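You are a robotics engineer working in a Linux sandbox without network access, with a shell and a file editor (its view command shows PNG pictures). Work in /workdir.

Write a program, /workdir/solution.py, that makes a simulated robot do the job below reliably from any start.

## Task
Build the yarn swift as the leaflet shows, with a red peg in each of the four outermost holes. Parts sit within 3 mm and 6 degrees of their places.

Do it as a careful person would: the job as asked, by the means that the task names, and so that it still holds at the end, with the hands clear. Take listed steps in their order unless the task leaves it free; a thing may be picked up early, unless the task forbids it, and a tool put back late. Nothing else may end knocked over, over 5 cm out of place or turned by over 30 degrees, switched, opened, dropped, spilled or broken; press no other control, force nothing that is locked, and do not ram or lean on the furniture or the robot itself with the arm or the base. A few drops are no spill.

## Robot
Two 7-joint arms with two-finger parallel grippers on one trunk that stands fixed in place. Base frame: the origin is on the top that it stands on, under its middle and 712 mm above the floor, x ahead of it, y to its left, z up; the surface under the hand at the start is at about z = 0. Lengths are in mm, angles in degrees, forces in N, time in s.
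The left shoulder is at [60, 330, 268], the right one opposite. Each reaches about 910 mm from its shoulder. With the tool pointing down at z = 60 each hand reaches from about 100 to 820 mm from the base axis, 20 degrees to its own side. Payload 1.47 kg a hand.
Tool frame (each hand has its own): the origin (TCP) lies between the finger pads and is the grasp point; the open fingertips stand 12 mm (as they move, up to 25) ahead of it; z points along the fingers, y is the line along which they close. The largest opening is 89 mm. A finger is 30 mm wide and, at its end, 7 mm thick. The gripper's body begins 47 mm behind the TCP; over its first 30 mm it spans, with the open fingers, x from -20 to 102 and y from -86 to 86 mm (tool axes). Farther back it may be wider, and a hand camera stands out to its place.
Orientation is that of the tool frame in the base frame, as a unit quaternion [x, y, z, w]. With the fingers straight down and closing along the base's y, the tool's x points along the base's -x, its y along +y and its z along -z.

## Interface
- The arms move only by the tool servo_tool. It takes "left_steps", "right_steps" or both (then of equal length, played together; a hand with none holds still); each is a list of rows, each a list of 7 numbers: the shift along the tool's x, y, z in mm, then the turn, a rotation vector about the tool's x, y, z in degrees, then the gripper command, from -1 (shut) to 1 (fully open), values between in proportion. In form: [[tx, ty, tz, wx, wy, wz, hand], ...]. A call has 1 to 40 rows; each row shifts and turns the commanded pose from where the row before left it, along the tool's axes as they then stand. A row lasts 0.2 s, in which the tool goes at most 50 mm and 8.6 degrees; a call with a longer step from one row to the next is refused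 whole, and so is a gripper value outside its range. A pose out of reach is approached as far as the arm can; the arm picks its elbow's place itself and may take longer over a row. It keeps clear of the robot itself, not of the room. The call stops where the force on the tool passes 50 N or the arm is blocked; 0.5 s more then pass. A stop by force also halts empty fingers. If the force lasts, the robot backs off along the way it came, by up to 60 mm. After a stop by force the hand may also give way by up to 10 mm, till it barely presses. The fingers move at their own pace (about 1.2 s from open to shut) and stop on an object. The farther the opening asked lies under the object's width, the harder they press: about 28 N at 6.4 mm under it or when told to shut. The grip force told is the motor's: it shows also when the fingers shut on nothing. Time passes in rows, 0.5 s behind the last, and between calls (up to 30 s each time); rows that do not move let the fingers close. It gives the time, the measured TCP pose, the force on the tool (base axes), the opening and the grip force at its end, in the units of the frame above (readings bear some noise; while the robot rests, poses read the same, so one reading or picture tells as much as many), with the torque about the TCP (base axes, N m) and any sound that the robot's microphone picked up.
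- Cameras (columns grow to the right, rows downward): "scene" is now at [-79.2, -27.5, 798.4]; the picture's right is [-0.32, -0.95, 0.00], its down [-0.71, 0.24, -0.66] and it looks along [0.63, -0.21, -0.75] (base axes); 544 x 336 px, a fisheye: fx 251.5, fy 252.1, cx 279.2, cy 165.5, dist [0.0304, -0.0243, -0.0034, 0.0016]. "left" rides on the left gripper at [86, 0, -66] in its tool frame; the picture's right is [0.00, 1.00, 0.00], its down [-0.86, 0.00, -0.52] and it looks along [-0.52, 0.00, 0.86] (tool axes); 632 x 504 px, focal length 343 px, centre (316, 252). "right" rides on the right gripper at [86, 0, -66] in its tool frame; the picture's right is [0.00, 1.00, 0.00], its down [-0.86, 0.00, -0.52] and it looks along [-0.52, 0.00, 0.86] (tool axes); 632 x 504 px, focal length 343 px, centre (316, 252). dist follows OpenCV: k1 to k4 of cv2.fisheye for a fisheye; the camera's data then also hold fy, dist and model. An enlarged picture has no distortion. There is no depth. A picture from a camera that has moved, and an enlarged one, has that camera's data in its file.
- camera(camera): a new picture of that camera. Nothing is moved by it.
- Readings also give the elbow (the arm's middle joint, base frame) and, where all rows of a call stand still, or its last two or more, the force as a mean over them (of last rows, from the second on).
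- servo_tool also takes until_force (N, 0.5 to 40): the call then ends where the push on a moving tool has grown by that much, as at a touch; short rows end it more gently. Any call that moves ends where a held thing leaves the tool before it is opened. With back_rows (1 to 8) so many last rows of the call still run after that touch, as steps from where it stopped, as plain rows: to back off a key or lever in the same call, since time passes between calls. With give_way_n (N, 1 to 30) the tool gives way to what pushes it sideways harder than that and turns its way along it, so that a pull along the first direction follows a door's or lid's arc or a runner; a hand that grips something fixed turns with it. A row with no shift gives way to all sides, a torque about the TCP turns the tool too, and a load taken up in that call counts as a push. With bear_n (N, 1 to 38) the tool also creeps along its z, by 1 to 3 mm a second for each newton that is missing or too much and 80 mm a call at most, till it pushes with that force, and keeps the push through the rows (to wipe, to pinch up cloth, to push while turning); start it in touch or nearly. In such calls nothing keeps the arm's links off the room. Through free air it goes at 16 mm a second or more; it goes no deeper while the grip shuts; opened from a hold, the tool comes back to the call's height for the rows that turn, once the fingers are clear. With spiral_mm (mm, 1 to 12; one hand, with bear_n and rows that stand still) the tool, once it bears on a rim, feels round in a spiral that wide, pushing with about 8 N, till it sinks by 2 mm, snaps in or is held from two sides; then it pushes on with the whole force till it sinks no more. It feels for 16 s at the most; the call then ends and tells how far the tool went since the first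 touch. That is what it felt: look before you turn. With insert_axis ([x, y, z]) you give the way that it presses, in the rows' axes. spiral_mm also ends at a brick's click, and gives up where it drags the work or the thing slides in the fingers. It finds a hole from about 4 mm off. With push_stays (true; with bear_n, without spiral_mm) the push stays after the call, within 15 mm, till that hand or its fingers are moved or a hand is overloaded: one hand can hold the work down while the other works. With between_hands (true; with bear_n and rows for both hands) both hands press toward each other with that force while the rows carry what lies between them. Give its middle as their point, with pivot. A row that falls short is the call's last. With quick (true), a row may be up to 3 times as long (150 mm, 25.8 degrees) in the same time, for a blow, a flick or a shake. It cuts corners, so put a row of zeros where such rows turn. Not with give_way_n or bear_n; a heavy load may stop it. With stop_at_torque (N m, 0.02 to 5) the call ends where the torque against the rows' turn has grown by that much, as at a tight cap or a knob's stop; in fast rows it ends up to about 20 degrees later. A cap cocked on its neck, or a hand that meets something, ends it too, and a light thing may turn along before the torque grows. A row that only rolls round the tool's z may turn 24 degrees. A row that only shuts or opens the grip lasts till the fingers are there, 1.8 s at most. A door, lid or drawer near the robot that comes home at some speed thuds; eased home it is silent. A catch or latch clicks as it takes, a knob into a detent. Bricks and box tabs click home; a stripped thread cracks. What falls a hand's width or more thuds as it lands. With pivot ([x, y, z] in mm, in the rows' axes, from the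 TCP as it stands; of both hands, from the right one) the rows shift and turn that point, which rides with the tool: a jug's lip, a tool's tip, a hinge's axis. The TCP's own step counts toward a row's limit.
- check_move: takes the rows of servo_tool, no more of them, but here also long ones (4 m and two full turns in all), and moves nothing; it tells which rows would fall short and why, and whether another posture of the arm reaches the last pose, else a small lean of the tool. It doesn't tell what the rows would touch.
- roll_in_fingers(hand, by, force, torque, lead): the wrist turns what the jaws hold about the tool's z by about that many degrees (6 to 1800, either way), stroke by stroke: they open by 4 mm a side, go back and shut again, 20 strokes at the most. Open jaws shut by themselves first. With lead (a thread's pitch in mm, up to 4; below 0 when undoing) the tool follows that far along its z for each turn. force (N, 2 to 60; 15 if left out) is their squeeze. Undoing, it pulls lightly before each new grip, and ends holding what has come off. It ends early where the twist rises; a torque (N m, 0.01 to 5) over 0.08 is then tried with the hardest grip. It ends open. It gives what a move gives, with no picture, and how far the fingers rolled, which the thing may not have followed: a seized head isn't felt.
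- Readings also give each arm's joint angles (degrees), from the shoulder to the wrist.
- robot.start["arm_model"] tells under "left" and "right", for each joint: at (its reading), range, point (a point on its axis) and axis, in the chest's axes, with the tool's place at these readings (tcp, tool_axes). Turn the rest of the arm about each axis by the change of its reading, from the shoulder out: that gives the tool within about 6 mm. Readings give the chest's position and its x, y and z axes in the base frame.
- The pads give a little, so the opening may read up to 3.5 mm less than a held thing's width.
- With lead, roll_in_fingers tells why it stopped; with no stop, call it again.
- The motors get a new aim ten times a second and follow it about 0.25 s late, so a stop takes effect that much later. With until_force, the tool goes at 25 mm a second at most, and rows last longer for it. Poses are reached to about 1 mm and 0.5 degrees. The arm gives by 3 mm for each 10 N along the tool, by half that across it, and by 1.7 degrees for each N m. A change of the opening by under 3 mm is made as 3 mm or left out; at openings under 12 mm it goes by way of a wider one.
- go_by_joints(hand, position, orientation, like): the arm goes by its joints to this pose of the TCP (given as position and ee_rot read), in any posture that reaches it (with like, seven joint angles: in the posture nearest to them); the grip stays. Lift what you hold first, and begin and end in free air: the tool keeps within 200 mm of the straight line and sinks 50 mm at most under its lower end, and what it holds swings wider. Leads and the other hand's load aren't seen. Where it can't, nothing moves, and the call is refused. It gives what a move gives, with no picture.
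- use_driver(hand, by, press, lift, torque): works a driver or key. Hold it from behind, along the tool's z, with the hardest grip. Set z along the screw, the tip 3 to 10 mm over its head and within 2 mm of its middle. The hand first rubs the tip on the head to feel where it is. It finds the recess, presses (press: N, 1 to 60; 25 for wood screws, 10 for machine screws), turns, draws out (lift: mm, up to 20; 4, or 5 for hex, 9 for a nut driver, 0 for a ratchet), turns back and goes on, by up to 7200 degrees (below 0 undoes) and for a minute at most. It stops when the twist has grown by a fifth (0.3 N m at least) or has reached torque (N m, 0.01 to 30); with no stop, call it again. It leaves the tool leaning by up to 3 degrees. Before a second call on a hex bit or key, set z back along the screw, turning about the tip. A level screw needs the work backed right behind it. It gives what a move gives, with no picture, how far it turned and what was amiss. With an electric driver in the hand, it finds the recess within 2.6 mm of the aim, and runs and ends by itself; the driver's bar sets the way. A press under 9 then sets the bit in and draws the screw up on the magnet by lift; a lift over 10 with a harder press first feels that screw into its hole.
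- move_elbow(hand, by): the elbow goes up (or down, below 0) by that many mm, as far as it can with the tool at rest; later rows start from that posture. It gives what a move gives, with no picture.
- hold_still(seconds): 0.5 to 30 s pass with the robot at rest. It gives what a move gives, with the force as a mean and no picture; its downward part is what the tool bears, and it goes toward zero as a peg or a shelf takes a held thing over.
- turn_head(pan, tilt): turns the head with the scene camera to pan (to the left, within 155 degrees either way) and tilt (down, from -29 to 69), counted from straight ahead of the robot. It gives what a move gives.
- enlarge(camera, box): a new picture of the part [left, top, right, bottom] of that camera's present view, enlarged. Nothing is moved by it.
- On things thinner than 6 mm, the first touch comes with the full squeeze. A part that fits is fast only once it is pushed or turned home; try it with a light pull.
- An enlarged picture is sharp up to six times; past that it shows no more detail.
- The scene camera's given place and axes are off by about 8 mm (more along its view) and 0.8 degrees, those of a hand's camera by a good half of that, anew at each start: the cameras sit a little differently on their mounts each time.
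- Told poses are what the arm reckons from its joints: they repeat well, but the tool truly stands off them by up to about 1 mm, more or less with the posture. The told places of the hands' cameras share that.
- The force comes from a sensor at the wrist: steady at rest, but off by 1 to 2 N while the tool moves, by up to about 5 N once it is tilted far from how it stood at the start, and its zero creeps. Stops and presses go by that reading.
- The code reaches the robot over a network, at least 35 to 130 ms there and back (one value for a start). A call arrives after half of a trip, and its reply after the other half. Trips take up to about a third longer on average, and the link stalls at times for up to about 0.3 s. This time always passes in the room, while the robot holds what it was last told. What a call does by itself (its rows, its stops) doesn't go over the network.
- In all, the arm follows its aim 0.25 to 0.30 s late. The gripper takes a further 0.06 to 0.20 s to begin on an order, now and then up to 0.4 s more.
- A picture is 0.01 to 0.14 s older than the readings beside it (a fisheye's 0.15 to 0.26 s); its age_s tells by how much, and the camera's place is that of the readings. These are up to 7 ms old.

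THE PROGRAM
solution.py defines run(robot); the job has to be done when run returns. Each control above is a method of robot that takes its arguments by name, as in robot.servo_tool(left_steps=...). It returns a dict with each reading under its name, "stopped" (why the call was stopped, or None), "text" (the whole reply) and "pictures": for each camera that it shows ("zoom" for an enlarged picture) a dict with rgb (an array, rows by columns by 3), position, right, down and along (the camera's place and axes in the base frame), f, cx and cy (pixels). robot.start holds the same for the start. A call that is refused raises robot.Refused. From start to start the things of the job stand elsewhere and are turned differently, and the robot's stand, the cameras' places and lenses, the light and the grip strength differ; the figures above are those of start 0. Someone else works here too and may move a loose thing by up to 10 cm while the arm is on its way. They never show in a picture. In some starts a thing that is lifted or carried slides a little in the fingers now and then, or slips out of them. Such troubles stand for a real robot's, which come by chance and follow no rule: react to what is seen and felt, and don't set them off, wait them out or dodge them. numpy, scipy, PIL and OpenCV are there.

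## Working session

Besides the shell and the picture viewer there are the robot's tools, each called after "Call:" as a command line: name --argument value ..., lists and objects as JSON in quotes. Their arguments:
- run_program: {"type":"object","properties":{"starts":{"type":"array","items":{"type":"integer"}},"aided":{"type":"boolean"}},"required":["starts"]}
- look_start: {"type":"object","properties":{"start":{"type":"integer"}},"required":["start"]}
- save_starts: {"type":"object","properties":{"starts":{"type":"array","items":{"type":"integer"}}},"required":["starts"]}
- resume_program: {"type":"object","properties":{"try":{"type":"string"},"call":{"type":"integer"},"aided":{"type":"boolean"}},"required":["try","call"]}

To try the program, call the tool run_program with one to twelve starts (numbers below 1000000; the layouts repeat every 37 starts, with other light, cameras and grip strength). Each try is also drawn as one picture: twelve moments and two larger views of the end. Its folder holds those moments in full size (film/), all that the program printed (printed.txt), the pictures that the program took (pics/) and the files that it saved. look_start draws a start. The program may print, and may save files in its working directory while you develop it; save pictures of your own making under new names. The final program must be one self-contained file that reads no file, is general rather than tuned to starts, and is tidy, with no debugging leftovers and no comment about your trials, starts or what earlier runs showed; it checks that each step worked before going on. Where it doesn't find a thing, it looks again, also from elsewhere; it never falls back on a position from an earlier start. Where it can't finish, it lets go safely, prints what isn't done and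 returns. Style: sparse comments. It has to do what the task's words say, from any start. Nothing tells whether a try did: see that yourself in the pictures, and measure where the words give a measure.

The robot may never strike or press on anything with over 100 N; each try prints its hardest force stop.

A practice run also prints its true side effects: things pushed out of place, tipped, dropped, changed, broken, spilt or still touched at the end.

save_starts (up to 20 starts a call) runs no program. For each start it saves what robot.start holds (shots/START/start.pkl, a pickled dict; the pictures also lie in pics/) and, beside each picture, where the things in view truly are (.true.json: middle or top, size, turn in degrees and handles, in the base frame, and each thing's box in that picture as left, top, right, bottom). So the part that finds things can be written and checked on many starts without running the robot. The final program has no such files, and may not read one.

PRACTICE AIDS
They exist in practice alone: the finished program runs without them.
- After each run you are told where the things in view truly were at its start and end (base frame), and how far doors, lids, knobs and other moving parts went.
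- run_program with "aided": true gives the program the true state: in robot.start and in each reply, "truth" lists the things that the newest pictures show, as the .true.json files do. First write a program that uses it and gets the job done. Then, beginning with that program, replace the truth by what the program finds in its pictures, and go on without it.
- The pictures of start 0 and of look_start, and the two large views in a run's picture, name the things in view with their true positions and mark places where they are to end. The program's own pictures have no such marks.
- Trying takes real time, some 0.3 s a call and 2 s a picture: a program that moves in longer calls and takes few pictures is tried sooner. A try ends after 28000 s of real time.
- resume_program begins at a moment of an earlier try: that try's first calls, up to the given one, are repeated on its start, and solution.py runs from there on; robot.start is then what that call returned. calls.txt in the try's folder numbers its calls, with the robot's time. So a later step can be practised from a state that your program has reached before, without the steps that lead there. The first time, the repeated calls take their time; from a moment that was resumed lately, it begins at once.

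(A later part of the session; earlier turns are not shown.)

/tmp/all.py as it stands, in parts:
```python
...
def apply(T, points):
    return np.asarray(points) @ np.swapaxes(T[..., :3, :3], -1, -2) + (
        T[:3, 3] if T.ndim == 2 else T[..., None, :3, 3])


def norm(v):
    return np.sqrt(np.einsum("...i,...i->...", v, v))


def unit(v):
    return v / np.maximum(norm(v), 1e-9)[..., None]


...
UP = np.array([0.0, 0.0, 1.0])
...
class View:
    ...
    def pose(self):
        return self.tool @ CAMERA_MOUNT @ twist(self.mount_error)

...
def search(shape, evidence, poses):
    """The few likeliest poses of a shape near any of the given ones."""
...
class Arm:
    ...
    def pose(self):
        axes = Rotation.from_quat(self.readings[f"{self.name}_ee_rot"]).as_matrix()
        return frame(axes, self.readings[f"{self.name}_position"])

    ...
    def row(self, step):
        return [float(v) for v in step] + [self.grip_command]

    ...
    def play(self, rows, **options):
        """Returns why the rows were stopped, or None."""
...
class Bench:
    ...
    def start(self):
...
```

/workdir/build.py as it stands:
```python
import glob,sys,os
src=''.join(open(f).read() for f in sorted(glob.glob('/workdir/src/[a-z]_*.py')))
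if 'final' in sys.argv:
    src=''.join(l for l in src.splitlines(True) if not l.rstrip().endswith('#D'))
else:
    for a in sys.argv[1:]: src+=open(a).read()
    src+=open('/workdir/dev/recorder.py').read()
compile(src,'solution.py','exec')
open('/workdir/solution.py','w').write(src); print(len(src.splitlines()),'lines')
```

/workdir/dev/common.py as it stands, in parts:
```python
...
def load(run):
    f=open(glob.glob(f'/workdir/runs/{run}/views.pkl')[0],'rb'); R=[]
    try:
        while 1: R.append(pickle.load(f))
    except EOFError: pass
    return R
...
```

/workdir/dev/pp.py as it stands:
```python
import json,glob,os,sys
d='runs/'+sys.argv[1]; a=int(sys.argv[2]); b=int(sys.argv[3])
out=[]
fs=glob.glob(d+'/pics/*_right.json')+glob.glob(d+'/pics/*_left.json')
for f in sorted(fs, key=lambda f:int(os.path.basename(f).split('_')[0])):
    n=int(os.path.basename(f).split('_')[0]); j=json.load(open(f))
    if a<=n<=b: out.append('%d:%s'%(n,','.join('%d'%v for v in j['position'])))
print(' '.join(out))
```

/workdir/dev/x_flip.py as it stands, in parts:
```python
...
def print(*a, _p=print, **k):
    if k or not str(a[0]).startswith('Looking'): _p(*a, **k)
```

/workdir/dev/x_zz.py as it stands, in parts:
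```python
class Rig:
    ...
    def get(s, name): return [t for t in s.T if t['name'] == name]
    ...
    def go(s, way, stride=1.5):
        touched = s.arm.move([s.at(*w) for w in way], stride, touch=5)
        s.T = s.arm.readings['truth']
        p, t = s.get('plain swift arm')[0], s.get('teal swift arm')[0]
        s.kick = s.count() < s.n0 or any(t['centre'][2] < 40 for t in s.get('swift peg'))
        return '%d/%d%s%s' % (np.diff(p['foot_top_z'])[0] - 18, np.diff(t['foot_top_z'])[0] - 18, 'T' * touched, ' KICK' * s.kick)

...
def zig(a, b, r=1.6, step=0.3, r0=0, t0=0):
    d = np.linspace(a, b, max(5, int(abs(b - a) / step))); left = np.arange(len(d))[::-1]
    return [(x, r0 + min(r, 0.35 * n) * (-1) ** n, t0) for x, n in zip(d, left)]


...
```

```bash
cd /workdir
ls runs/*/views.pkl | awk -F/ '{print $2}' | cut -c1-3 | uniq -c | tr '\n' ' '; cat dev/common.py | head -40; grep -h -B6 -A3 'gap' runs/055_start101/log.txt | head -40 | cut -c1-170
```

```text
      4 016       4 020       6 021       8 022       6 026      10 030      12 034      10 035       6 036      12 037       4 038       3 039      12 040       4 041       1 042       6 043       6 045       1 046       1 047      12 048       2 052       1 053       8 054      12 055       4 057       1 063       1 064       1 065       1 066       1 068       1 069       1 070       1 071       1 072       1 073       1 074       1 075       1 076       1 077       1 081       1 082       1 083       1 084       1 085       1 086 import glob,pickle,sys,time,os
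src=''.join(open(f).read() for f in sorted(glob.glob('/workdir/src/[a-y]_*.py')))
open('/tmp/all.py','w').write(src)
exec(compile(src,'/tmp/all.py','exec'))
def note(*a): print(*a)
np.set_printoptions(precision=2,suppress=True,linewidth=170)
def overlay(view,items,scale=2,crop=None):
    im=cv2.resize(view.rgb,None,fx=scale,fy=scale,interpolation=cv2.INTER_CUBIC)
    for it in items:
        shape,pose=it[:2]; others=it[2] if len(it)>2 else ()
        _,px,_,_=view.outline(shape,pose,others)
        for u in px:
            cv2.circle(im,tuple(int(round(v*16)) for v in ((u+.5)*scale-.5)),14,(255,0,255),-1,cv2.LINE_AA,4)
    if crop is not None: im=im[int(crop[1]*scale):int(crop[3]*scale),int(crop[0]*scale):int(crop[2]*scale)]
    return im
def save(ims,name='/workdir/pics/a.png',cols=2):
    h=max(i.shape[0] for i in ims);w=max(i.shape[1] for i in ims)
    M=np.zeros((h*((len(ims)+cols-1)//cols),w*cols,3),'u1')
    for k,i in enumerate(ims): M[k//cols*h:k//cols*h+i.shape[0],k%cols*w:k%cols*w+i.shape[1]]=i
    cv2.imwrite(name,M[...,::-1])
SHAPES={'cross foot':CROSS_FOOT,'collar':COLLAR,'plain arm':PLAIN_ARM,'teal arm':TEAL_ARM,'peg':PEG,'spindle':SPINDLE,'bottom foot':BOTTOM_FOOT}
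def moved(a, b): return np.r_[b[:3, 3] - a[:3, 3], untwist(b @ inv(a))[3:]]
def truth(*a): return ''
def load(run):
    f=open(glob.glob(f'/workdir/runs/{run}/views.pkl')[0],'rb'); R=[]
    try:
        while 1: R.append(pickle.load(f))
    except EOFError: pass
    return R
def mkview(r,mount=None):
    v=View(dict(r['pic'],rgb=cv2.imdecode(r['png'],1)),r['mount'] if mount is None else mount,r['tool'][:3,3],r['opening']); v.id=r['id']; return v
class FakeRobot:
    start=pickle.load(open('/workdir/shots/1/start.pkl','rb'))
    class Refused(Exception): pass
    def check_move(s,**k): return dict(text='every row is in reach')
def mkjob(r):
    rob=FakeRobot(); j=Job(rob); rd=dict(r['readings']); j.arm=Arm(rob,r['arm'],rd); j.idle=Arm(rob,'left' if r['arm']=='right' else 'right',rd)
    j.arm.mount_error[:]=r['mount']; j.board=r['board']; j.tint=r['tint']; j.furnish()
    if hasattr(j,'list_parts'): j.list_parts()
    else: j.parts=[Part(n,SHAPES[n]) for n,_ in r['parts']]
[206 291] align [ 0.1 -0.2  0.2] 0.3
[210 308] locate peg [91, 92] 1 0.97 [ 0.   0.  -0.1  0.1 -0.1 -0. ] T [402.0, -34.0, 111.0] -30.0/0 e[-0.9 -0.5 -1.2]
[210 308] swift bottom foot 2 0.89 [-0.  -0.1  0.2  0.  -0.  -0. ] T [285.0, -150.0, 18.0] -90.0/0 e[-0.5 -0.9 -0.5]
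[210 308] swift plain arm 2 0.92 [-0.2 -0.2  0.1 -0.   0.  -0.1] T [285.0, -150.0, 61.0] 135.0/0 e[-1.1 -0.3 -0.2]
[210 308] swift plain arm 1 0.95 [ 0.4 -0.4 -0.   0.2  0.  -0.3] T [285.0, -150.0, 61.0] 135.0/0 e[-0.7 -0.7 -0.2]
[210 308] swift teal arm 1 0.88 [ 0.1 -0.   0.  -0.1 -0.1  0. ] T [285.0, -150.0, 61.0] 45.0/0 e[-0.1 -1.   0.1]
[210 308] gap 9.0 (9.2) z 109.8 miss 0.5 off 0.5 T [402.0, -34.0, 111.0] -30.0/0 e[-0.9 -0.5 -1.2]
[210 308] straighten [-0.3  0.6 -0. ] 0.00
[214 312] locate peg [93, 94] 1 0.97 [ 0.1  0.1  0.2 -0.1 -0.  -0. ] T [402.0, -34.0, 103.0] -30.0/0 e[-1.1 -0.3 -0.6]
[214 312] swift bottom foot 2 0.91 [-0.   0.3 -0.2  0.  -0.  -0. ] T [285.0, -150.0, 18.0] -90.0/0 e[-0.5 -0.6 -0.6]
[214 312] swift plain arm 2 0.92 [-0.1 -0.1 -0.1  0.1 -0.1  0.1] T [285.0, -150.0, 61.0] 135.0/0 e[-0.9 -0.6 -0.5]
[214 312] swift plain arm 1 0.94 [ 0.3 -0.   0.1 -0.1  0.2 -0.1] T [285.0, -150.0, 61.0] 135.0/0 e[-0.6 -0.6 -0.4]
[214 312] swift teal arm 1 0.86 [-0.2 -0.2  0.  -0.1  0.1 -0. ] T [285.0, -151.0, 61.0] 45.0/0 e[-0.4 -0.  -0.2]
[214 312] gap 1.8 (1.9) z 102.4 miss 0.4 off 0.4 T [402.0, -34.0, 103.0] -30.0/0 e[-1.1 -0.3 -0.6]
[218 315] locate peg [95, 96] 1 0.97 [-0. -0. -0. -0.  0. -0.] T [402.0, -34.0, 101.0] -30.0/0 e[-1.1 -0.5 -0.8]
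[218 315] swift bottom foot 2 0.89 [-0.  -0.1 -0.  -0.  -0.  -0. ] T [285.0, -150.0, 18.0] -90.0/0 e[-0.6 -0.7 -0.6]
[218 315] swift plain arm 2 0.95 [-0. -0.  0. -0.  0.  0.] T [285.0, -150.0, 61.0] 135.0/0 e[-0.7 -0.7 -0.4]
[218 315] swift plain arm 1 0.94 [ 0.  0.  0.  0. -0. -0.] T [285.0, -150.0, 61.0] 135.0/0 e[-0.6 -0.7 -0.4]
[218 315] swift teal arm 1 0.93 [-0.  -0.  -0.  -0.1 -0.  -0. ] T [285.0, -151.0, 61.0] 45.0/0 e[-0.5 -0.2 -0.2]
[218 315] gap -0.2 (-0.2) z 100.2 miss 0.3 off 0.3 T [402.0, -34.0, 101.0] -30.0/0 e[-1.1 -0.5 -0.8]
[222 319] swift bottom foot 2 0.84 [ 0.4  0.   0.3  0.  -0.   0. ] T [285.0, -150.0, 18.0] -90.0/0 e[-0.2 -0.7 -0.4]
[222 319] swift plain arm 3 0.92 [-0.1  0.2 -0.3 -0.2  0.1 -0. ] T [285.0, -150.0, 61.0] 135.0/0 e[-0.4 -0.6 -0.5]
[222 319] swift plain arm 1 0.97 [ 0.1 -0.2 -0.   0.1  0.1 -0.1] T [285.0, -150.0, 61.0] 135.0/0 e[-0.3 -0.8 -0.5]
--
[247 347] align [ 0.1 -0.3 -0.3] 0.4
[251 363] locate peg [111, 112] 1 0.97 [ 0.1  0.   0.  -0.  -0.1 -0. ] T [169.0, -267.0, 110.0] -45.0/1 e[-1.1  0.  -0.3]
[251 363] swift bottom foot 2 0.83 [-0.1 -0.   0.  -0.  -0.  -0. ] T [285.0, -150.0, 18.0] -90.0/0 e[-0.3  0.  -0.3]
[251 363] swift plain arm 3 0.94 [-0.1  0.3 -0.  -0.5 -0.3  0.1] T [285.0, -150.0, 61.0] 135.0/0 e[-1.  -0.1 -0.6]
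[251 363] swift plain arm 1 0.00 [ 0. -0.  0.  0.  0.  0.] T [285.0, -150.0, 61.0] 135.0/0 e[-1.  -0.1 -0.6]
[251 363] swift teal arm 2 0.94 [-0.  -0.  -0.  -0.  -0.1 -0. ] T [285.0, -150.0, 61.0] 45.0/1 e[-0.9 -0.4 -0.7]
[251 363] gap 8.3 (8.0) z 109.7 miss 0.0 off 0.4 T [169.0, -267.0, 110.0] -45.0/1 e[-1.1  0.  -0.3]
[251 363] straighten [ 0.5 -0.  -0. ] 0.00
[255 367] locate peg [113, 114] 1 0.99 [ 0.2  0.1  0.2 -0.1  0.2  0. ] T [169.0, -267.0, 103.0] -45.0/1 e[-1.3  0.2 -0.3]
[255 367] swift bottom foot 2 0.84 [ 0.  0.  0. -0. -0. -0.] T [285.0, -150.0, 18.0] -90.0/0 e[-0.2  0.  -0.3]
[255 367] swift plain arm 3 0.97 [-0.   0.1 -0.  -0.1 -0.1 -0.1] T [285.0, -150.0, 61.0] 135.0/0 e[-1.  -0.1 -0.6]
[255 367] swift plain arm 1 0.00 [-0. -0.  0. -0.  0. -0.] T [285.0, -150.0, 61.0] 135.0/0 e[-1.  -0.1 -0.6]
[255 367] swift teal arm 2 0.97 [-0. -0. -0. -0.  0.  0.] T [285.0, -150.0, 61.0] 45.0/1 e[-0.9 -0.3 -0.7]
[255 367] gap 1.6 (1.5) z 102.7 miss 0.2 off 0.3 T [169.0, -267.0, 103.0] -45.0/1 e[-1.3  0.2 -0.3]
[258 369] locate peg [115, 116] 1 0.99 [-0.1 -0.  -0.  -0.1  0.1  0. ] T [169.0, -267.0, 101.0] -45.0/1 e[-1.1  0.1 -0.4]
[258 369] swift bottom foot 2 0.85 [ 0.4  0.  -0.   0.  -0.  -0. ] T [285.0, -150.0, 18.0] -90.0/0 e[ 0.1  0.1 -0.3]
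```

```bash
cd /workdir && cat > dev/bias.py <<'EOF'
exec(open('/workdir/dev/common.py').read())
import re
rows=[]
for run in sys.argv[1:]:
  for d in sorted(glob.glob(f'/workdir/runs/{run}_start*')):
    L=open(d+'/log.txt').read().splitlines(); ids=[]
    for i,l in enumerate(L):
        if '] align' in l:
            nxt=[x for x in L[i+1:i+12] if '] align' in x or '] gap' in x or 'lowered' in x]
            m=re.search(r'peg \[(\d+), ',L[i+1]) if i+1<len(L) else None
            if nxt and '] gap' in nxt[0] and m: ids.append(int(m.group(1)))
    R={r['id']:r for r in load(os.path.basename(d))}
    for k in ids:
        if k+2 not in R: continue
        a,b=R[k],R[k+2]; h=a['held']
        tip=lambda r:apply(r['parts'][h][1],(0,0,-46))
        n,s=min(((n,s) for n in(4,5) for s in(-1,1)),key=lambda x:norm(apply(a['parts'][x[0]][1],(165*x[1],0,9))-tip(a)))
        hole=lambda r:apply(r['parts'][n][1],(165*s,0,9))
        out=unit(a['parts'][n][1][:3,0]*s*(1,1,0)); B=np.array([out,np.cross(UP,out),UP])
        cam=B@unit(a['tool'][:3,0]*(1,1,0))
        npeg=sum(nm=='peg' and p is not None and p[2,3]>90 for nm,p in a['parts'])
        rows.append((d[-12:],k,npeg,*(B@(tip(a)-hole(a))),*(B@(tip(b)-hole(b))),*(B@(hole(b)-hole(a))),*cam[:2],(B@(a['parts'][n][1][:3,3]-a['parts'][0][1][:3,3]))[0]))
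pickle.dump(rows,open('/tmp/bias.pkl','wb'))
A=np.array([r[2:] for r in rows]); print(len(A),'cols: n | e0 r,t,z | e1 r,t,z | hole moved r,t,z | cam r,t | offc')
print('mean',A.mean(0)); print('sd  ',A.std(0)); print('max ',A.max(0)); print('min ',A.min(0))
for nm,c in(('e1',4),('moved',7)):
    al=(A[:,c:c+2]*A[:,10:12]).sum(1); ac=A[:,c]*-A[:,11]+A[:,c+1]*A[:,10]
    print(nm,'along cam %.2f %.2f across %.2f %.2f'%(al.mean(),al.std(),ac.mean(),ac.std()))
print('tangential moved pct',np.percentile(abs(A[:,8]),[50,80,90,95,99]))
print('z moved pct',np.percentile(A[:,9],[1,5,10,50,90,95,99]))
EOF
python dev/bias.py 035 037 040 048 055 057
```

```text
258 cols: n | e0 r,t,z | e1 r,t,z | hole moved r,t,z | cam r,t | offc
mean [ 2.52 -0.02 -0.05  3.91  0.26  0.04 -5.97 -0.14 -0.09  0.09  0.51 -0.01  0.11]
sd   [1.1  0.3  0.31 0.42 0.43 0.56 0.62 0.41 0.53 0.45 0.49 0.71 0.72]
max  [ 4.    0.68  0.65  5.15  1.37  1.98 -2.72  1.04  1.52  2.56  1.    1.    2.6 ]
min  [ 1.   -0.85 -0.73  2.66 -1.06 -1.26 -8.96 -1.45 -2.32 -2.29 -0.97 -1.   -2.6 ]
e1 along cam 0.45 0.50 across -0.05 0.33
moved along cam -0.19 0.51 across -0.01 0.43
tangential moved pct [0.36 0.67 0.91 1.   1.46]
z moved pct [-1.04 -0.53 -0.31  0.09  0.45  0.8   1.59]
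```

```bash
cd /workdir
cat > /tmp/t1.py <<'EOF'

def centre(g):
    return g.go(zig(-0.5, 4, step=0.35, t0=g.t)[:-3] + [(4, 1.0, g.t + 0.8), (4, -0.7, g.t - 0.7), (4, 0.4, g.t + 0.5), (4, 0, g.t - 0.4), (4, 0, g.t), (-2.5, 0, g.t)])

def run(robot):
    g = Rig(robot); g.t = 0
    for off in (0.8, -0.8, 1.2, -1.2, 1.6, -1.6, 2.0, -2.0, 1.2, -1.2, 1.6, -1.6):
        out = [centre(g), g.go([(-2.5, 0, off)]), 't=%.1f' % ((g.arm.pose - g.start)[:3, 3] @ g.tan), '|']
        way = zig(-1.2, 6, t0=off)
        for a, b in ((0, 8), (8, 11), (11, 14)):
            if g.kick: break
            out.append('%.1f:' % way[b - 1][0] + g.go(way[a:b]))
        print(off, *out)
        if g.kick: break
        deflected = int(out[-1].split(':')[1].split('/')[0]) > 2
        g.go([(-2.5, 0, off)] if deflected else [(3, 0, off), (3, 0.5, 0), (3, 0, 0), (-1, 0, 0)])
EOF
python build.py dev/x_zz.py /tmp/t1.py
```

```text
2150 lines
```

Call:
resume_program --try "067_start137" --call 378 --aided true

```text
start 137: the program ran to its end; ended at 655 s after 28 calls; force stops 0; side effects: swift peg3 is still touched; picture: runs/087_start137/film.png
truly, at the start (base frame, mm): swift cross foot middle [301.0, 136.0, 17.0], turned 179.0 degrees; swift collar middle [285.0, 2.0, 17.0], turned 122.0 degrees; plain swift arm middle [150.0, -55.0, 15.0], turned -90.0 degrees; teal swift arm middle [178.0, -528.0, 15.0], turned -80.0 degrees; swift peg middle [255.0, -480.0, 53.0], turned -90.0 degrees; swift peg middle [255.0, -565.0, 53.0], turned -90.0 degrees; swift peg middle [345.0, -480.0, 53.0], turned -90.0 degrees; swift peg middle [345.0, -565.0, 53.0], turned -90.0 degrees; jute pouch middle [635.0, 7.0, 310.0], turned -90.0 degrees; twine roll middle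 [623.0, -233.0, 246.0], turned -90.0 degrees; twine roll middle [623.0, -233.0, 322.0], turned -90.0 degrees; yarn swift leaflet middle [510.0, -250.0, 133.0], turned -90.0 degrees; big clear tub middle [623.0, -297.0, 296.0], turned -90.0 degrees; twine roll middle [623.0, -297.0, 246.0], turned -90.0 degrees; twine roll middle [623.0, -297.0, 322.0], turned -90.0 degrees; big tub lid middle [623.0, -297.0, 394.0], turned -90.0 degrees
truly, at the end (base frame, mm): swift cross foot middle [285.0, -250.0, 18.0], turned -180.0 degrees; plain swift arm middle [285.0, -251.0, 61.0], turned 135.0 degrees; teal swift arm middle [285.0, -251.0, 61.0], turned 45.0 degrees; swift peg middle [238.0, 127.0, 14.0], turned 53.0 degrees; swift peg middle [179.0, -134.0, 107.0], turned 58.0 degrees; swift peg middle [49.0, -424.0, 11.0], turned -76.0 degrees; swift peg middle [403.0, -366.0, 119.0], turned -61.0 degrees; yarn swift leaflet middle [510.0, -250.0, 133.0], turned -90.0 degrees; swift bottom foot middle [285.0, -250.0, 18.0], turned -90.0 degrees; swift project board middle [265.0, -250.0, 14.0], turned -90.0 degrees; twine roll middle [623.0, -361.0, 246.0], turned -90.0 degrees; twine roll middle [623.0, -297.0, 246.0], turned -90.0 degrees; big clear tub middle [623.0, -297.0, 296.0], turned -90.0 degrees; paper towel roll middle [590.0, 533.0, 302.0], turned 90.0 degrees; twine roll middle [623.0, -233.0, 246.0], turned -90.0 degrees; twine roll middle [623.0, -361.0, 322.0], turned -90.0 degrees
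0.8 0/0 0/0 t=1.0 | 1.0:0/0 1.9:0/0 2.9:0/0
-0.8 0/0 0/0 t=-1.2 | 1.0:0/0 1.9:0/0 2.9:0/0
1.2 0/0 0/0 t=1.0 | 1.0:0/0 1.9:0/0 2.9:0/0
-1.2 0/0 0/0 t=-0.6 | 1.0:0/0 1.9:0/0 2.9:0/0
1.6 0/0 KICK 0/0 KICK t=1.7 |
```

```bash
cd /workdir
cat > /tmp/t1.py <<'EOF'

def run(robot):
    g = Rig(robot); arm = g.arm
    g.go([(-12,)], 3)
    B = np.array([g.out, g.tan, UP]); p0 = arm.pose[:3, 3]
    def rel(*ds, **o):
        arm.play([arm.row(np.r_[np.round(g.start[:3, :3].T @ B.T @ d, 1), 0, 0, 0]) for d in ds], **o)
        return '%.1f,%.1f,%.1f' % tuple(B @ (arm.pose[:3, 3] - p0))
    print('sway', *[rel((1.6 * (-1) ** i, 0, 0), (1.6 * (-1) ** i, 0, 0)) for i in range(10)])
    print('swayF', *[rel((1.6 * (-1) ** i, 0, 0), (1.6 * (-1) ** i, 0, 0), until_force=5) for i in range(10)])
    print('still', *[rel((0, 0, 0)) for i in range(4)])
    print('down', *[rel((0, 0, -0.2)) for i in range(16)])
    print('out', *[rel((0.2, 0, 0)) for i in range(12)])
    print('in', *[rel((-0.2, 0, 0)) for i in range(12)])
    print(arm.readings['text'][:600])
EOF
python build.py dev/x_zz.py /tmp/t1.py
```

```text
2149 lines
```

Call:
resume_program --try "067_start137" --call 378 --aided true

```text
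start 137: the program ran to its end; ended at 613 s after 67 calls; force stops 0; side effects: swift peg3 is still touched; picture: runs/088_start137/film.png
truly, at the start (base frame, mm): swift cross foot middle [301.0, 136.0, 17.0], turned 179.0 degrees; swift collar middle [285.0, 2.0, 17.0], turned 122.0 degrees; plain swift arm middle [150.0, -55.0, 15.0], turned -90.0 degrees; teal swift arm middle [178.0, -528.0, 15.0], turned -80.0 degrees; swift peg middle [255.0, -480.0, 53.0], turned -90.0 degrees; swift peg middle [255.0, -565.0, 53.0], turned -90.0 degrees; swift peg middle [345.0, -480.0, 53.0], turned -90.0 degrees; swift peg middle [345.0, -565.0, 53.0], turned -90.0 degrees; jute pouch middle [635.0, 7.0, 310.0], turned -90.0 degrees; twine roll middle [623.0, -233.0, 246.0], turned -90.0 degrees; twine roll middle [623.0, -233.0, 322.0], turned -90.0 degrees; yarn swift leaflet middle [510.0, -250.0, 133.0], turned -90.0 degrees; big clear tub middle [623.0, -297.0, 296.0], turned -90.0 degrees; twine roll middle [623.0, -297.0, 246.0], turned -90.0 degrees; twine roll middle [623.0, -297.0, 322.0], turned -90.0 degrees; big tub lid middle [623.0, -297.0, 394.0], turned -90.0 degrees
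truly, at the end (base frame, mm): swift cross foot middle [285.0, -250.0, 18.0], turned -180.0 degrees; plain swift arm middle [286.0, -251.0, 61.0], turned 135.0 degrees; teal swift arm middle [286.0, -251.0, 61.0], turned 45.0 degrees; swift peg middle [402.0, -134.0, 101.0], turned -4.0 degrees; swift peg middle [169.0, -134.0, 101.0], turned 26.0 degrees; swift peg middle [169.0, -367.0, 101.0], turned -76.0 degrees; swift peg middle [402.0, -367.0, 125.0], turned -60.0 degrees; yarn swift leaflet middle [510.0, -250.0, 133.0], turned -90.0 degrees; swift bottom foot middle [285.0, -250.0, 18.0], turned -90.0 degrees; swift project board middle [265.0, -250.0, 14.0], turned -90.0 degrees; twine roll middle [623.0, -361.0, 246.0], turned -90.0 degrees; twine roll middle [623.0, -297.0, 246.0], turned -90.0 degrees; big clear tub middle [623.0, -297.0, 296.0], turned -90.0 degrees; paper towel roll middle [590.0, 533.0, 302.0], turned 90.0 degrees; twine roll middle [623.0, -233.0, 246.0], turned -90.0 degrees; twine roll middle [623.0, -361.0, 322.0], turned -90.0 degrees
sway 3.4,-0.0,-0.2 0.1,-0.0,-0.4 3.6,-0.1,-0.4 -0.2,-0.2,-0.5 3.6,-0.2,-0.5 -0.1,-0.3,0.0 3.3,-0.1,0.2 -0.1,-0.1,-0.3 3.1,-0.3,0.1 -0.2,-0.2,-0.2
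swayF 3.0,-0.4,-0.1 0.2,-0.8,-0.5 3.4,-0.4,-0.3 0.3,-0.3,-0.8 3.7,-0.3,-0.6 0.4,-0.4,0.1 3.6,-0.4,-0.2 0.5,-0.2,-0.3 3.5,-0.2,-0.3 -0.1,-0.4,-0.6
still 0.2,-0.4,-0.4 0.2,-0.4,-0.4 0.2,-0.4,-0.4 0.2,-0.4,-0.4
down 0.2,-0.4,-0.4 0.2,-0.4,-0.4 0.2,-0.4,-0.4 0.2,-0.4,-0.4 0.1,-0.3,-1.4 0.2,-0.2,-1.3 0.2,-0.2,-1.3 0.2,-0.2,-1.3 0.2,-0.2,-1.3 0.3,-0.1,-2.5 0.4,-0.1,-2.4 0.4,-0.1,-2.4 0.3,-0.1,-2.4 0.4,-0.1,-2.4 0.4,-0.1,-2.4 0.1,-0.4,-3.7
out 0.1,-0.4,-3.5 0.1,-0.3,-3.6 0.1,-0.3,-3.6 0.1,-0.3,-3.6 1.1,-0.8,-3.6 0.9,-0.8,-3.6 1.7,-0.3,-3.5 1.6,-0.4,-3.6 1.6,-0.4,-3.6 2.3,-0.9,-3.9 2.2,-0.9,-3.9 2.2,-0.9,-3.9
in 2.3,-0.8,-3.9 2.3,-0.8,-3.9 2.2,-0.9,-3.9 2.2,-0.9,-3.9 1.7,-0.1,-2.7 1.6,-0.4,-3.0 1.6,-0.4,-2.9 1.6,-0.4,-2.9 0.1,-0.4,-3.2 0.2,-0.4,-3.0 0.2,-0.4,-3.0 0.2,-0.4,-3.0
t: 613.1
left_position: [339.1, 440.3, 330.3]
left_ee_rot: [0.982, 0.188, 0.0, 0.002]
left_contact_force: [0.3, 0.1, 0.6]
left_torque: [-0.01, 0.03, -0.01]
left_opening: 88.7
left_gripper_force: 0.1
left_joint angles: [-15.3, -35.1, -4.6, 131.3, -2.4, 83.7, 2.9]
left_elbow: [-62.0, 301.0, 537.9]
right_position: [402.0, -367.5, 158.7]
right_ee_rot: [0.965, -0.261, 0.002, 0.002]
right_contact_force: [0.0, 0.3, -0.2]
right_torque: [-0.05, 0.0, 0.0]
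right_opening: 21.1
right_gripper_force: 25.7
right_joint angles: [-2.0, -19.3, -4.1, 148.5, -2.0, 50.6, 25.7]
right_elbow: [13.1, -331.9, 561.8]
righ
```

```bash
cd /workdir
cat > solution.py <<'EOF'
def run(robot):
    r = robot.start
    print(r['right_position'], r['right_contact_force'], r.get('heard'))
    for t in robot.camera(camera='scene')['truth']:
        if t['name'][-3:] in ('arm', 'peg'):
            print(t['name'], t['centre'], t['yaw'], t['tilt'], t['foot_top_z'])
EOF
```

```text
(no output)
```

Call:
resume_program --try "067_start137" --call 379 --aided true

```text
start 137: the program ran to its end; ended at 561 s after 1 calls; force stops 0; side effects: swift peg3 is still touched; picture: runs/089_start137/film.png
truly, at the start (base frame, mm): swift cross foot middle [301.0, 136.0, 17.0], turned 179.0 degrees; swift collar middle [285.0, 2.0, 17.0], turned 122.0 degrees; plain swift arm middle [150.0, -55.0, 15.0], turned -90.0 degrees; teal swift arm middle [178.0, -528.0, 15.0], turned -80.0 degrees; swift peg middle [255.0, -480.0, 53.0], turned -90.0 degrees; swift peg middle [255.0, -565.0, 53.0], turned -90.0 degrees; swift peg middle [345.0, -480.0, 53.0], turned -90.0 degrees; swift peg middle [345.0, -565.0, 53.0], turned -90.0 degrees; jute pouch middle [635.0, 7.0, 310.0], turned -90.0 degrees; twine roll middle [623.0, -233.0, 246.0], turned -90.0 degrees; twine roll middle [623.0, -233.0, 322.0], turned -90.0 degrees; yarn swift leaflet middle [510.0, -250.0, 133.0], turned -90.0 degrees; big clear tub middle [623.0, -297.0, 296.0], turned -90.0 degrees; twine roll middle [623.0, -297.0, 246.0], turned -90.0 degrees; twine roll middle [623.0, -297.0, 322.0], turned -90.0 degrees; big tub lid middle [623.0, -297.0,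 394.0], turned -90.0 degrees
truly, at the end (base frame, mm): swift cross foot middle [288.0, -248.0, 18.0], turned 180.0 degrees; plain swift arm middle [289.0, -245.0, 62.0], turned 128.0 degrees; teal swift arm middle [289.0, -245.0, 69.0], turned 39.0 degrees; swift peg middle [372.0, -201.0, 294.0], turned 4.0 degrees; swift peg middle [13.0, 41.0, 91.0], turned -1.0 degrees; swift peg middle [402.0, -367.0, 113.0], turned -60.0 degrees; yarn swift leaflet middle [510.0, -250.0, 133.0], turned -90.0 degrees; swift bottom foot middle [287.0, -248.0, 18.0], turned -90.0 degrees; swift project board middle [266.0, -250.0, 14.0], turned -90.0 degrees; twine roll middle [623.0, -361.0, 246.0], turned -90.0 degrees; twine roll middle [623.0, -297.0, 246.0], turned -90.0 degrees; big clear tub middle [623.0, -297.0, 296.0], turned -90.0 degrees; paper towel roll middle [590.0, 533.0, 302.0], turned 90.0 degrees; twine roll middle [623.0, -233.0, 246.0], turned -90.0 degrees; twine roll middle [623.0, -361.0, 322.0], turned -90.0 degrees; twine roll middle [623.0, -297.0, 322.0], turned -90.0 degrees
[402.6, -367.8, 146.1] [-0.3, 0.2, 0.8] None
plain swift arm [290.0, -245.0, 62.0] 128.0 4 [48.0, 77.0]
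teal swift arm [290.0, -245.0, 69.0] 39.0 10 [48.0, 90.0]
swift peg [385.0, -181.0, 257.0] -17.0 85 [239.0, 276.0]
swift peg [36.0, 16.0, 139.0] 3.0 15 [91.0, 187.0]
swift peg [402.0, -367.0, 113.0] -60.0 0 [67.0, 159.0]
```

Call:
resume_program --try "078_start151" --call 456 --aided true

```text
start 151: the program ran to its end; ended at 643 s after 1 calls; force stops 0; side effects: swift peg0 on the floor; swift peg3 is still touched; picture: runs/090_start151/film.png
truly, at the start (base frame, mm): swift cross foot middle [409.0, -17.0, 18.0], turned 111.0 degrees; swift collar middle [325.0, -165.0, 17.0], turned -20.0 degrees; plain swift arm middle [150.0, -155.0, 15.0], turned -90.0 degrees; teal swift arm middle [130.0, -595.0, 15.0], turned 111.0 degrees; swift peg middle [255.0, -580.0, 53.0], turned -90.0 degrees; swift peg middle [255.0, -665.0, 53.0], turned -90.0 degrees; swift peg middle [345.0, -580.0, 53.0], turned -90.0 degrees; swift peg middle [345.0, -665.0, 53.0], turned -90.0 degrees; felt pen middle [612.0, -80.0, 302.0], turned -99.0 degrees; felt pen middle [612.0, -95.0, 302.0], turned 50.0 degrees; felt pen middle [612.0, -124.0, 298.0], turned 56.0 degrees; felt pen middle [629.0, -113.0, 295.0], turned -165.0 degrees; jute pouch middle [635.0, -93.0, 310.0], turned -90.0 degrees; sealed crayon case middle [625.0, 136.0, 422.0], turned -90.0 degrees; twine roll middle [623.0, -333.0, 322.0], turned -90.0 degrees; twine roll middle [623.0, -333.0, 246.0], turned -90.0 degrees
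truly, at the end (base frame, mm): swift cross foot middle [286.0, -350.0, 18.0], turned 0.0 degrees; swift collar middle [285.0, -350.0, 41.0], turned -95.0 degrees; plain swift arm middle [284.0, -350.0, 61.0], turned 133.0 degrees; teal swift arm middle [284.0, -350.0, 62.0], turned -137.0 degrees; swift peg middle [82.0, -522.0, 38.0], turned -15.0 degrees; swift peg middle [169.0, -233.0, 113.0], turned 14.0 degrees; swift bottom foot middle [286.0, -349.0, 18.0], turned -90.0 degrees; swift project board middle [265.0, -350.0, 14.0], turned -90.0 degrees; paper towel roll middle [590.0, 433.0, 302.0], turned 90.0 degrees; yarn swift leaflet middle [510.0, -350.0, 133.0], turned -90.0 degrees; sealed crayon case middle [625.0, 136.0, 422.0], turned -90.0 degrees; left socket flap middle [579.0, 400.0, 4.0], turned to -0.0 degrees (shut 0.0, open 95.0)
truly, parts that move: left socket flap turns from 0 (shut) to 95 (open) degrees: -0 at the start, -0 to -0 on the way, -0 at the end
[166.0, -236.1, 146.4] [-1.3, 0.0, -0.3] None
plain swift arm [284.0, -350.0, 61.0] 133.0 0 [51.0, 71.0]
teal swift arm [284.0, -350.0, 62.0] -138.0 2 [47.0, 76.0]
swift peg [89.0, -517.0, 64.0] -19.0 88 [47.0, 80.0]
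swift peg [418.0, -378.0, 35.0] -12.0 61 [2.0, 68.0]
swift peg [169.0, -233.0, 113.0] 14.0 5 [66.0, 160.0]
```

```bash
cd /workdir
cat > /tmp/t1.py <<'EOF'

def run(robot):
    g = Rig(robot)
    print(g.go(zig(-1, 5, step=0.5)))
    for d0 in (5, 8):
        out = []
        for k in range(10):
            s = (-1) ** k
            out += [g.go([(d0, -1.2 * s), (d0, 0.3 * s), (d0 + 3.5, 2.2 * s)]), g.go([(d0 + 3.5, 1.0 * s)])]
            if not g.kick: out += [g.go(zig(d0 + 3.5, d0, step=0.6)), '|']
            if g.kick: break
        print(d0, *out)
        if g.kick: break
EOF
python build.py dev/x_zz.py /tmp/t1.py
```

```text
2147 lines
```

Call:
resume_program --try "067_start137" --call 378 --aided true

```text
start 137: the program ran to its end; ended at 649 s after 47 calls; force stops 0; side effects: swift peg3 is still touched; picture: runs/091_start137/film.png
truly, at the start (base frame, mm): swift cross foot middle [301.0, 136.0, 17.0], turned 179.0 degrees; swift collar middle [285.0, 2.0, 17.0], turned 122.0 degrees; plain swift arm middle [150.0, -55.0, 15.0], turned -90.0 degrees; teal swift arm middle [178.0, -528.0, 15.0], turned -80.0 degrees; swift peg middle [255.0, -480.0, 53.0], turned -90.0 degrees; swift peg middle [255.0, -565.0, 53.0], turned -90.0 degrees; swift peg middle [345.0, -480.0, 53.0], turned -90.0 degrees; swift peg middle [345.0, -565.0, 53.0], turned -90.0 degrees; jute pouch middle [635.0, 7.0, 310.0], turned -90.0 degrees; twine roll middle [623.0, -233.0, 246.0], turned -90.0 degrees; twine roll middle [623.0, -233.0, 322.0], turned -90.0 degrees; yarn swift leaflet middle [510.0, -250.0, 133.0], turned -90.0 degrees; big clear tub middle [623.0, -297.0, 296.0], turned -90.0 degrees; twine roll middle [623.0,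 -297.0, 246.0], turned -90.0 degrees; twine roll middle [623.0, -297.0, 322.0], turned -90.0 degrees; big tub lid middle [623.0, -297.0, 394.0], turned -90.0 degrees
truly, at the end (base frame, mm): swift cross foot middle [285.0, -250.0, 18.0], turned -180.0 degrees; swift spindle middle [284.0, -251.0, 54.0], turned -124.0 degrees; plain swift arm middle [284.0, -251.0, 61.0], turned 135.0 degrees; teal swift arm middle [283.0, -251.0, 62.0], turned 45.0 degrees; swift peg middle [347.0, -121.0, 17.0], turned -156.0 degrees; swift peg middle [112.0, 62.0, 50.0], turned -31.0 degrees; swift peg middle [162.0, -201.0, 27.0], turned 54.0 degrees; swift peg middle [402.0, -367.0, 105.0], turned -62.0 degrees; yarn swift leaflet middle [510.0, -250.0, 133.0], turned -90.0 degrees; swift bottom foot middle [285.0, -250.0, 18.0], turned -90.0 degrees; swift project board middle [265.0, -250.0, 14.0], turned -90.0 degrees; twine roll middle [623.0, -361.0, 246.0], turned -90.0 degrees; twine roll middle [623.0, -297.0, 246.0], turned -90.0 degrees; paper towel roll middle [590.0, 533.0, 302.0], turned 90.0 degrees; big clear tub middle [623.0, -297.0, 296.0], turned -90.0 degrees; twine roll middle [623.0, -233.0, 246.0], turned -90.0 degrees
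0/0
5 5/0 0/0 0/0 | 0/0 0/0 0/0 | 2/0 0/0 0/0 | 0/0 0/0 0/0 | 7/0 0/0 0/0 | 0/0 0/0 0/0 | 3/0 0/0 0/0 | 2/0 0/0 0/0 | 0/0 0/0 0/0 | 0/0 0/0 0/0 |
8 6/0 0/0 0/0 | 0/0 0/0 1/0 | 6/0 2/0 0/0 | 5/0 0/0 0/0 | 6/0 0/8 KICK
```

```bash
cd /workdir
head -16 runs/081_start137/printed.txt | cut -c1-75,120-200
```

```text
0.4602997303009033 pl 286,-251,61/52,70 | te 286,-251,61/52,70 | pe 402,-1302,-367,118/72,165
2.0 1.1s t554.1 [ 1.5 -2.1] [0.0, 0.4, 0.0] pl 286,-251,61/52,70 | te 286,-69,-134,101/55,147 | pe 403,-368,116/70,162
2.3 1.2s t555.8 [-1.2 -2.2] [0.0, 0.2, 0.0] pl 286,-251,61/52,70 | te 286,-69,-134,101/55,147 | pe 401,-366,116/70,162
2.6 1.1s t557.2 [ 1.1 -3.4] [0.1, 0.4, -0.2] pl 286,-251,61/52,70 | te 286,169,-134,101/55,147 | pe 402,-368,115/69,161
2.9 1.5s t558.6 [-1.3 -2.4] [-0.1, 0.1, 0.0] pl 286,-251,61/52,70 | te 286,169,-134,101/55,147 | pe 401,-366,116/70,162
3.2 2.7s t560.3 [ 1.4 -3.3] [-0.2, 0.5, 0.0] pl 286,-251,61/52,70 | te 286,169,-134,101/55,147 | pe 403,-368,115/69,161
3.5 2.9s t562.0 [-1.6 -3.2] [0.2, 0.1, 0.1] pl 286,-250,61/52,70 | te 286,-69,-134,101/55,147 | pe 401,-366,115/69,161
3.8 3.0s t563.6 [ 1.2 -3.6] [-0.2, 0.6, -0.1] pl 286,-251,61/52,70 | te 286 169,-134,101/55,147 | pe 403,-368,115/69,161
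4.1 3.0s t565.1 [-0.9 -4.4] [0.4, -0.3, 0.0] pl 285,-250,61/52,70 | te 286,168,-134,101/55,147 | pe 402,-366,114/68,160
4.4 3.5s t566.5 [ 1.  -4.4] [-0.4, 0.6, 0.0] pl 286,-251,61/52,70 | te 286,169,-134,101/55,147 | pe 403,-368,114/68,160
4.7 3.5s t568.0 [-1.  -4.3] [0.3, -0.1, 0.3] pl 285,-250,61/52,70 | te 286,169,-134,101/55,147 | pe 401,-366,114/68,160
5.0 3.3s t569.4 [ 1.5 -5.7] [-0.8, 1.0, -0.1] pl 286,-251,61/52,70 | te 286 169,-135,101/55,147 | pe 403,-368,113/67,159
5.3 3.7s t571.1 [-1.6 -5.4] [0.4, -0.2, 0.0] pl 285,-249,61/51,71 | te 285,168,-133,101/54,147 | pe 401,-366,113/67,159
5.6 3.9s t572.7 [ 1.5 -5.6] [-0.6, 0.8, -0.1] pl 286,-251,61/52,70 | te 286 169,-135,101/55,147 | pe 403,-368,113/67,159
5.9 3.8s t574.4 [-1.7 -5.6] [0.4, 0.3, 0.0] pl 285,-250,61/52,70 | te 285,-68,-133,101/55,147 | pe 401,-366,113/67,159
6.2 3.9s t576.0 [ 1.4 -5.8] [-0.7, 0.9, -0.1] pl 286,-251,61/52,70 | te 286 169,-135,101/55,147 | pe 403,-368,113/67,159
```

```bash
cd /workdir && for r in 059 060; do echo == $r; cat runs/${r}_*/printed.txt | cut -c1-200 | head -14; tail -3 runs/${r}_*/calls.txt; done; sed -n 268,275p runs/058_start127/calls.txt; cat > solution.py <<'EOF'
def run(robot):
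    r = robot.start
    print(r['right_position'], r['left_position'], r['right_contact_force'], r.get('heard'))
    for k in range(2):
      for t in robot.camera(camera='scene')['truth']:
        if t['name'][-3:] in ('arm', 'peg'):
            print(t['name'], t['centre'], t['yaw'], t['tilt'], t['foot_top_z'])
EOF
```

```text
== 059
None [0.2, 0.0, 0.6]
spindle [285, -349, 54] y-149 t0; collar [284, -349, 41] y25 t0; plain [285, -349, 61] y135 t0; teal [285, -349, 61] y-135 t1; peg [168, -466, 121] y-105 t0
spindle [285, -349, 54] y-149 t0; collar [284, -349, 41] y25 t0; plain [285, -349, 61] y135 t0; teal [285, -349, 61] y-135 t1; peg [402, -232, 99] y-14 t1; peg [168, -466, 121] y-105 t0
270 361.0 s enlarge
271 361.0 s camera
272 361.1 s camera
== 060
None [0.1, -0.3, 0.0]
spindle [286, -350, 54] y-148 t2; collar [285, -351, 41] y15 t0; plain [286, -350, 61] y132 t0; teal [286, -350, 61] y-138 t1; peg [332, -294, 26] y130 t103; peg [164, -460, 116] y-99 t1
spindle [286, -350, 54] y-148 t2; collar [285, -351, 41] y15 t0; plain [286, -350, 61] y132 t0; teal [286, -350, 61] y-138 t1; peg [332, -294, 26] y130 t103; peg [164, -460, 116] y-99 t1
272 377.4 s servo_tool
273 377.4 s camera
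274 377.5 s camera
268 360.9 s servo_tool
269 360.9 s camera
270 361.0 s enlarge
271 370.2 s servo_tool
272 377.4 s servo_tool
273 377.4 s camera
274 377.5 s enlarge
275 385.7 s servo_tool
```

Call:
resume_program --try "058_start127" --call 271 --aided true

```text
start 127: the program ran to its end; ended at 370 s after 2 calls; force stops 0; side effects: swift peg2 is still touched; picture: runs/092_start127/film.png
truly, at the start (base frame, mm): swift cross foot middle [363.0, -15.0, 18.0], turned -91.0 degrees; swift collar middle [305.0, -134.0, 17.0], turned 74.0 degrees; plain swift arm middle [163.0, -112.0, 15.0], turned -89.0 degrees; teal swift arm middle [114.0, -642.0, 14.0], turned 99.0 degrees; swift peg middle [255.0, -580.0, 53.0], turned -90.0 degrees; swift peg middle [255.0, -665.0, 53.0], turned -90.0 degrees; swift peg middle [345.0, -580.0, 53.0], turned -90.0 degrees; swift peg middle [345.0, -665.0, 53.0], turned -90.0 degrees; jute pouch middle [635.0, -93.0, 310.0], turned -90.0 degrees; twine roll middle [623.0, -333.0, 246.0], turned -90.0 degrees; twine roll middle [623.0, -333.0, 322.0], turned -90.0 degrees; yarn swift leaflet middle [510.0, -350.0, 133.0], turned -90.0 degrees; sealed crayon case middle [625.0, 136.0, 422.0], turned -90.0 degrees; twine roll middle [623.0, -397.0, 246.0], turned -90.0 degrees; big clear tub middle [623.0, -397.0, 296.0], turned -90.0 degrees; twine roll middle [623.0, -397.0, 322.0], turned -90.0 degrees
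truly, at the end (base frame, mm): swift cross foot middle [285.0, -350.0, 18.0], turned 180.0 degrees; swift spindle middle [285.0, -349.0, 54.0], turned -149.0 degrees; swift collar middle [284.0, -350.0, 41.0], turned 24.0 degrees; plain swift arm middle [285.0, -350.0, 61.0], turned 135.0 degrees; teal swift arm middle [285.0, -349.0, 61.0], turned -135.0 degrees; swift peg middle [402.0, -233.0, 99.0], turned -14.0 degrees; swift peg middle [168.0, -466.0, 116.0], turned -105.0 degrees; swift project board middle [265.0, -350.0, 14.0], turned -90.0 degrees; swift bottom foot middle [285.0, -350.0, 18.0], turned -90.0 degrees; paper towel roll middle [590.0, 433.0, 302.0], turned 90.0 degrees; yarn swift leaflet middle [510.0, -350.0, 133.0], turned -90.0 degrees; sealed crayon case middle [625.0, 136.0, 422.0], turned -90.0 degrees; left socket flap middle [579.0, 400.0, 4.0], turned to -0.0 degrees (shut 0.0, open 95.0)
truly, parts that move: left socket flap turns from 0 (shut) to 95 (open) degrees: -0 at the start, -0 to -0 on the way, -0 at the end
[166.9, -464.7, 148.6] [357.9, 365.3, 330.1] [0.0, 0.4, 0.2] None
plain swift arm [285.0, -350.0, 61.0] 135.0 0 [52.0, 70.0]
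teal swift arm [285.0, -349.0, 61.0] -135.0 1 [49.0, 72.0]
swift peg [402.0, -233.0, 99.0] -14.0 1 [52.0, 145.0]
swift peg [255.0, -665.0, 53.0] -90.0 0 [7.0, 99.0]
swift peg [168.0, -466.0, 116.0] -105.0 0 [69.0, 162.0]
swift peg [345.0, -665.0, 53.0] -90.0 0 [7.0, 99.0]
plain swift arm [285.0, -350.0, 61.0] 135.0 0 [52.0, 70.0]
teal swift arm [285.0, -349.0, 61.0] -135.0 1 [49.0, 72.0]
swift peg [402.0, -233.0, 99.0] -14.0 1 [52.0, 145.0]
swift peg [255.0, -665.0, 53.0] -90.0 0 [7.0, 99.0]
swift peg [168.0, -466.0, 116.0] -105.0 0 [69.0, 162.0]
swift peg [345.0, -665.0, 53.0] -90.0 0 [7.0, 99.0]
```

```bash
cd /workdir && cp dev/final_078.py solution.py
grep -n -A12 'def finger_reach' src/*.py | cut -d- -f3-; ls pics | head -50; ls runs/042_*/ runs/016_start*/ | head -40
```

```text
src/c_vision.py:8:def finger_reach(opening):
    """How far the fingertips stand ahead of the TCP."""
    return np.sqrt(55.0 ** 2 - (opening / 2 - 9) ** 2) - 30


def finger_solids(opening):
    tip, y = finger_reach(opening), opening / 2
    solids = []
    for s in (-1, 1):
        solids += [box((-15, 15), (s * y, s * (y + 6.5)), (tip - 42, tip)),
                   box((-9, 9), (s * (y + 5), s * (y + 14)), (tip - 40, tip - 7)),
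                   box((-14, 14), (s * (y + 1), s * (y + 19)), (-47, tip - 37))]
    return solids
a.png
a113.png
a122.png
a127.png
b.png
b113.png
b127.png
runs/016_start0/:
calls.txt
film
film.png
log.txt
pics
printed.txt
solution.py
views.pkl

runs/016_start12/:
calls.txt
film
film.png
log.txt
pics
printed.txt
solution.py
views.pkl

runs/016_start13/:
calls.txt
film
film.png
log.txt
pics
printed.txt
solution.py
views.pkl

runs/016_start6/:
calls.txt
film
film.png
log.txt
pics
printed.txt
solution.py
views.pkl
```

View /workdir/runs/078_start151/pics/489_right.png

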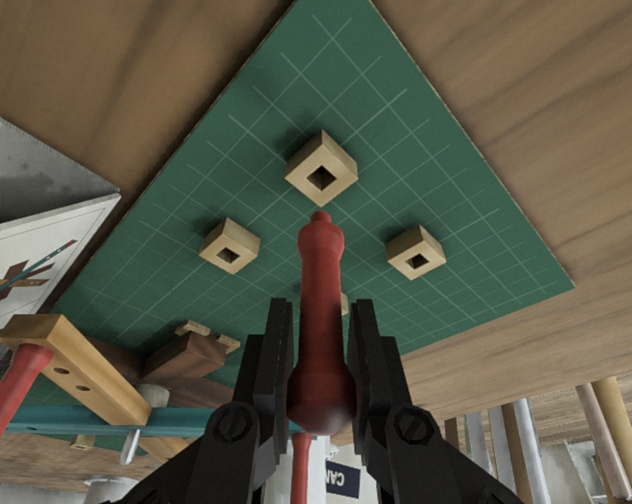

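```bash
cd /workdir
ls runs/078_start151/pics | sort -n | tail -1; python dev/pp.py 078_start151 1380 1700; cat dev/x_under.py
```

```text
1403_zoom.png
1386:467,-21,396 1389:467,-240,396 1392:467,-460,395 1395:466,-682,395 1398:351,-292,266 1402:343,-415,266


# resume on a built stack: preset its poses
_list_parts = Job.list_parts
def _preset(self):
    _list_parts(self)
    for seat, part in zip(self.stack, self.parts[1:]):
        part.pose = seat.pose
    for seat, part in zip(self.holes, self.parts[6:]):
        part.pose = seat.pose
Job.list_parts = _preset
_calibrate = Job.calibrate
def _lenient(self, views):
    global FAINT
    keep, FAINT = FAINT, 0.2
    try: return _calibrate(self, views)
    finally: FAINT = keep
Job.calibrate = _lenient
```

```bash
cd /workdir && python dev/pp.py 078_start151 1130 1300
```

```text
1143:289,-175,185 1146:288,-176,148 1153:466,-19,395 1156:468,-240,394 1159:466,-462,396 1163:467,-681,395 1166:350,-296,266 1170:341,-416,265 1174:462,-469,265 1178:406,-578,266 1191:465,-712,396 1194:465,-471,396 1197:466,-230,397 1200:467,9,395 1204:188,154,395 1207:209,-52,395 1210:287,-269,396 1213:334,-542,396 1216:341,-790,396 1219:403,-64,263 1224:464,-170,266 1229:342,85,397 1232:332,-166,395 1235:268,-436,395 1238:203,-646,395 1241:186,-854,396 1244:353,-292,264 1248:342,-414,265 1252:349,-282,265 1256:342,-404,265 1260:351,-294,266 1264:340,-415,266 1269:468,8,397 1272:468,-230,396 1275:467,-470,395 1278:467,-711,395
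```

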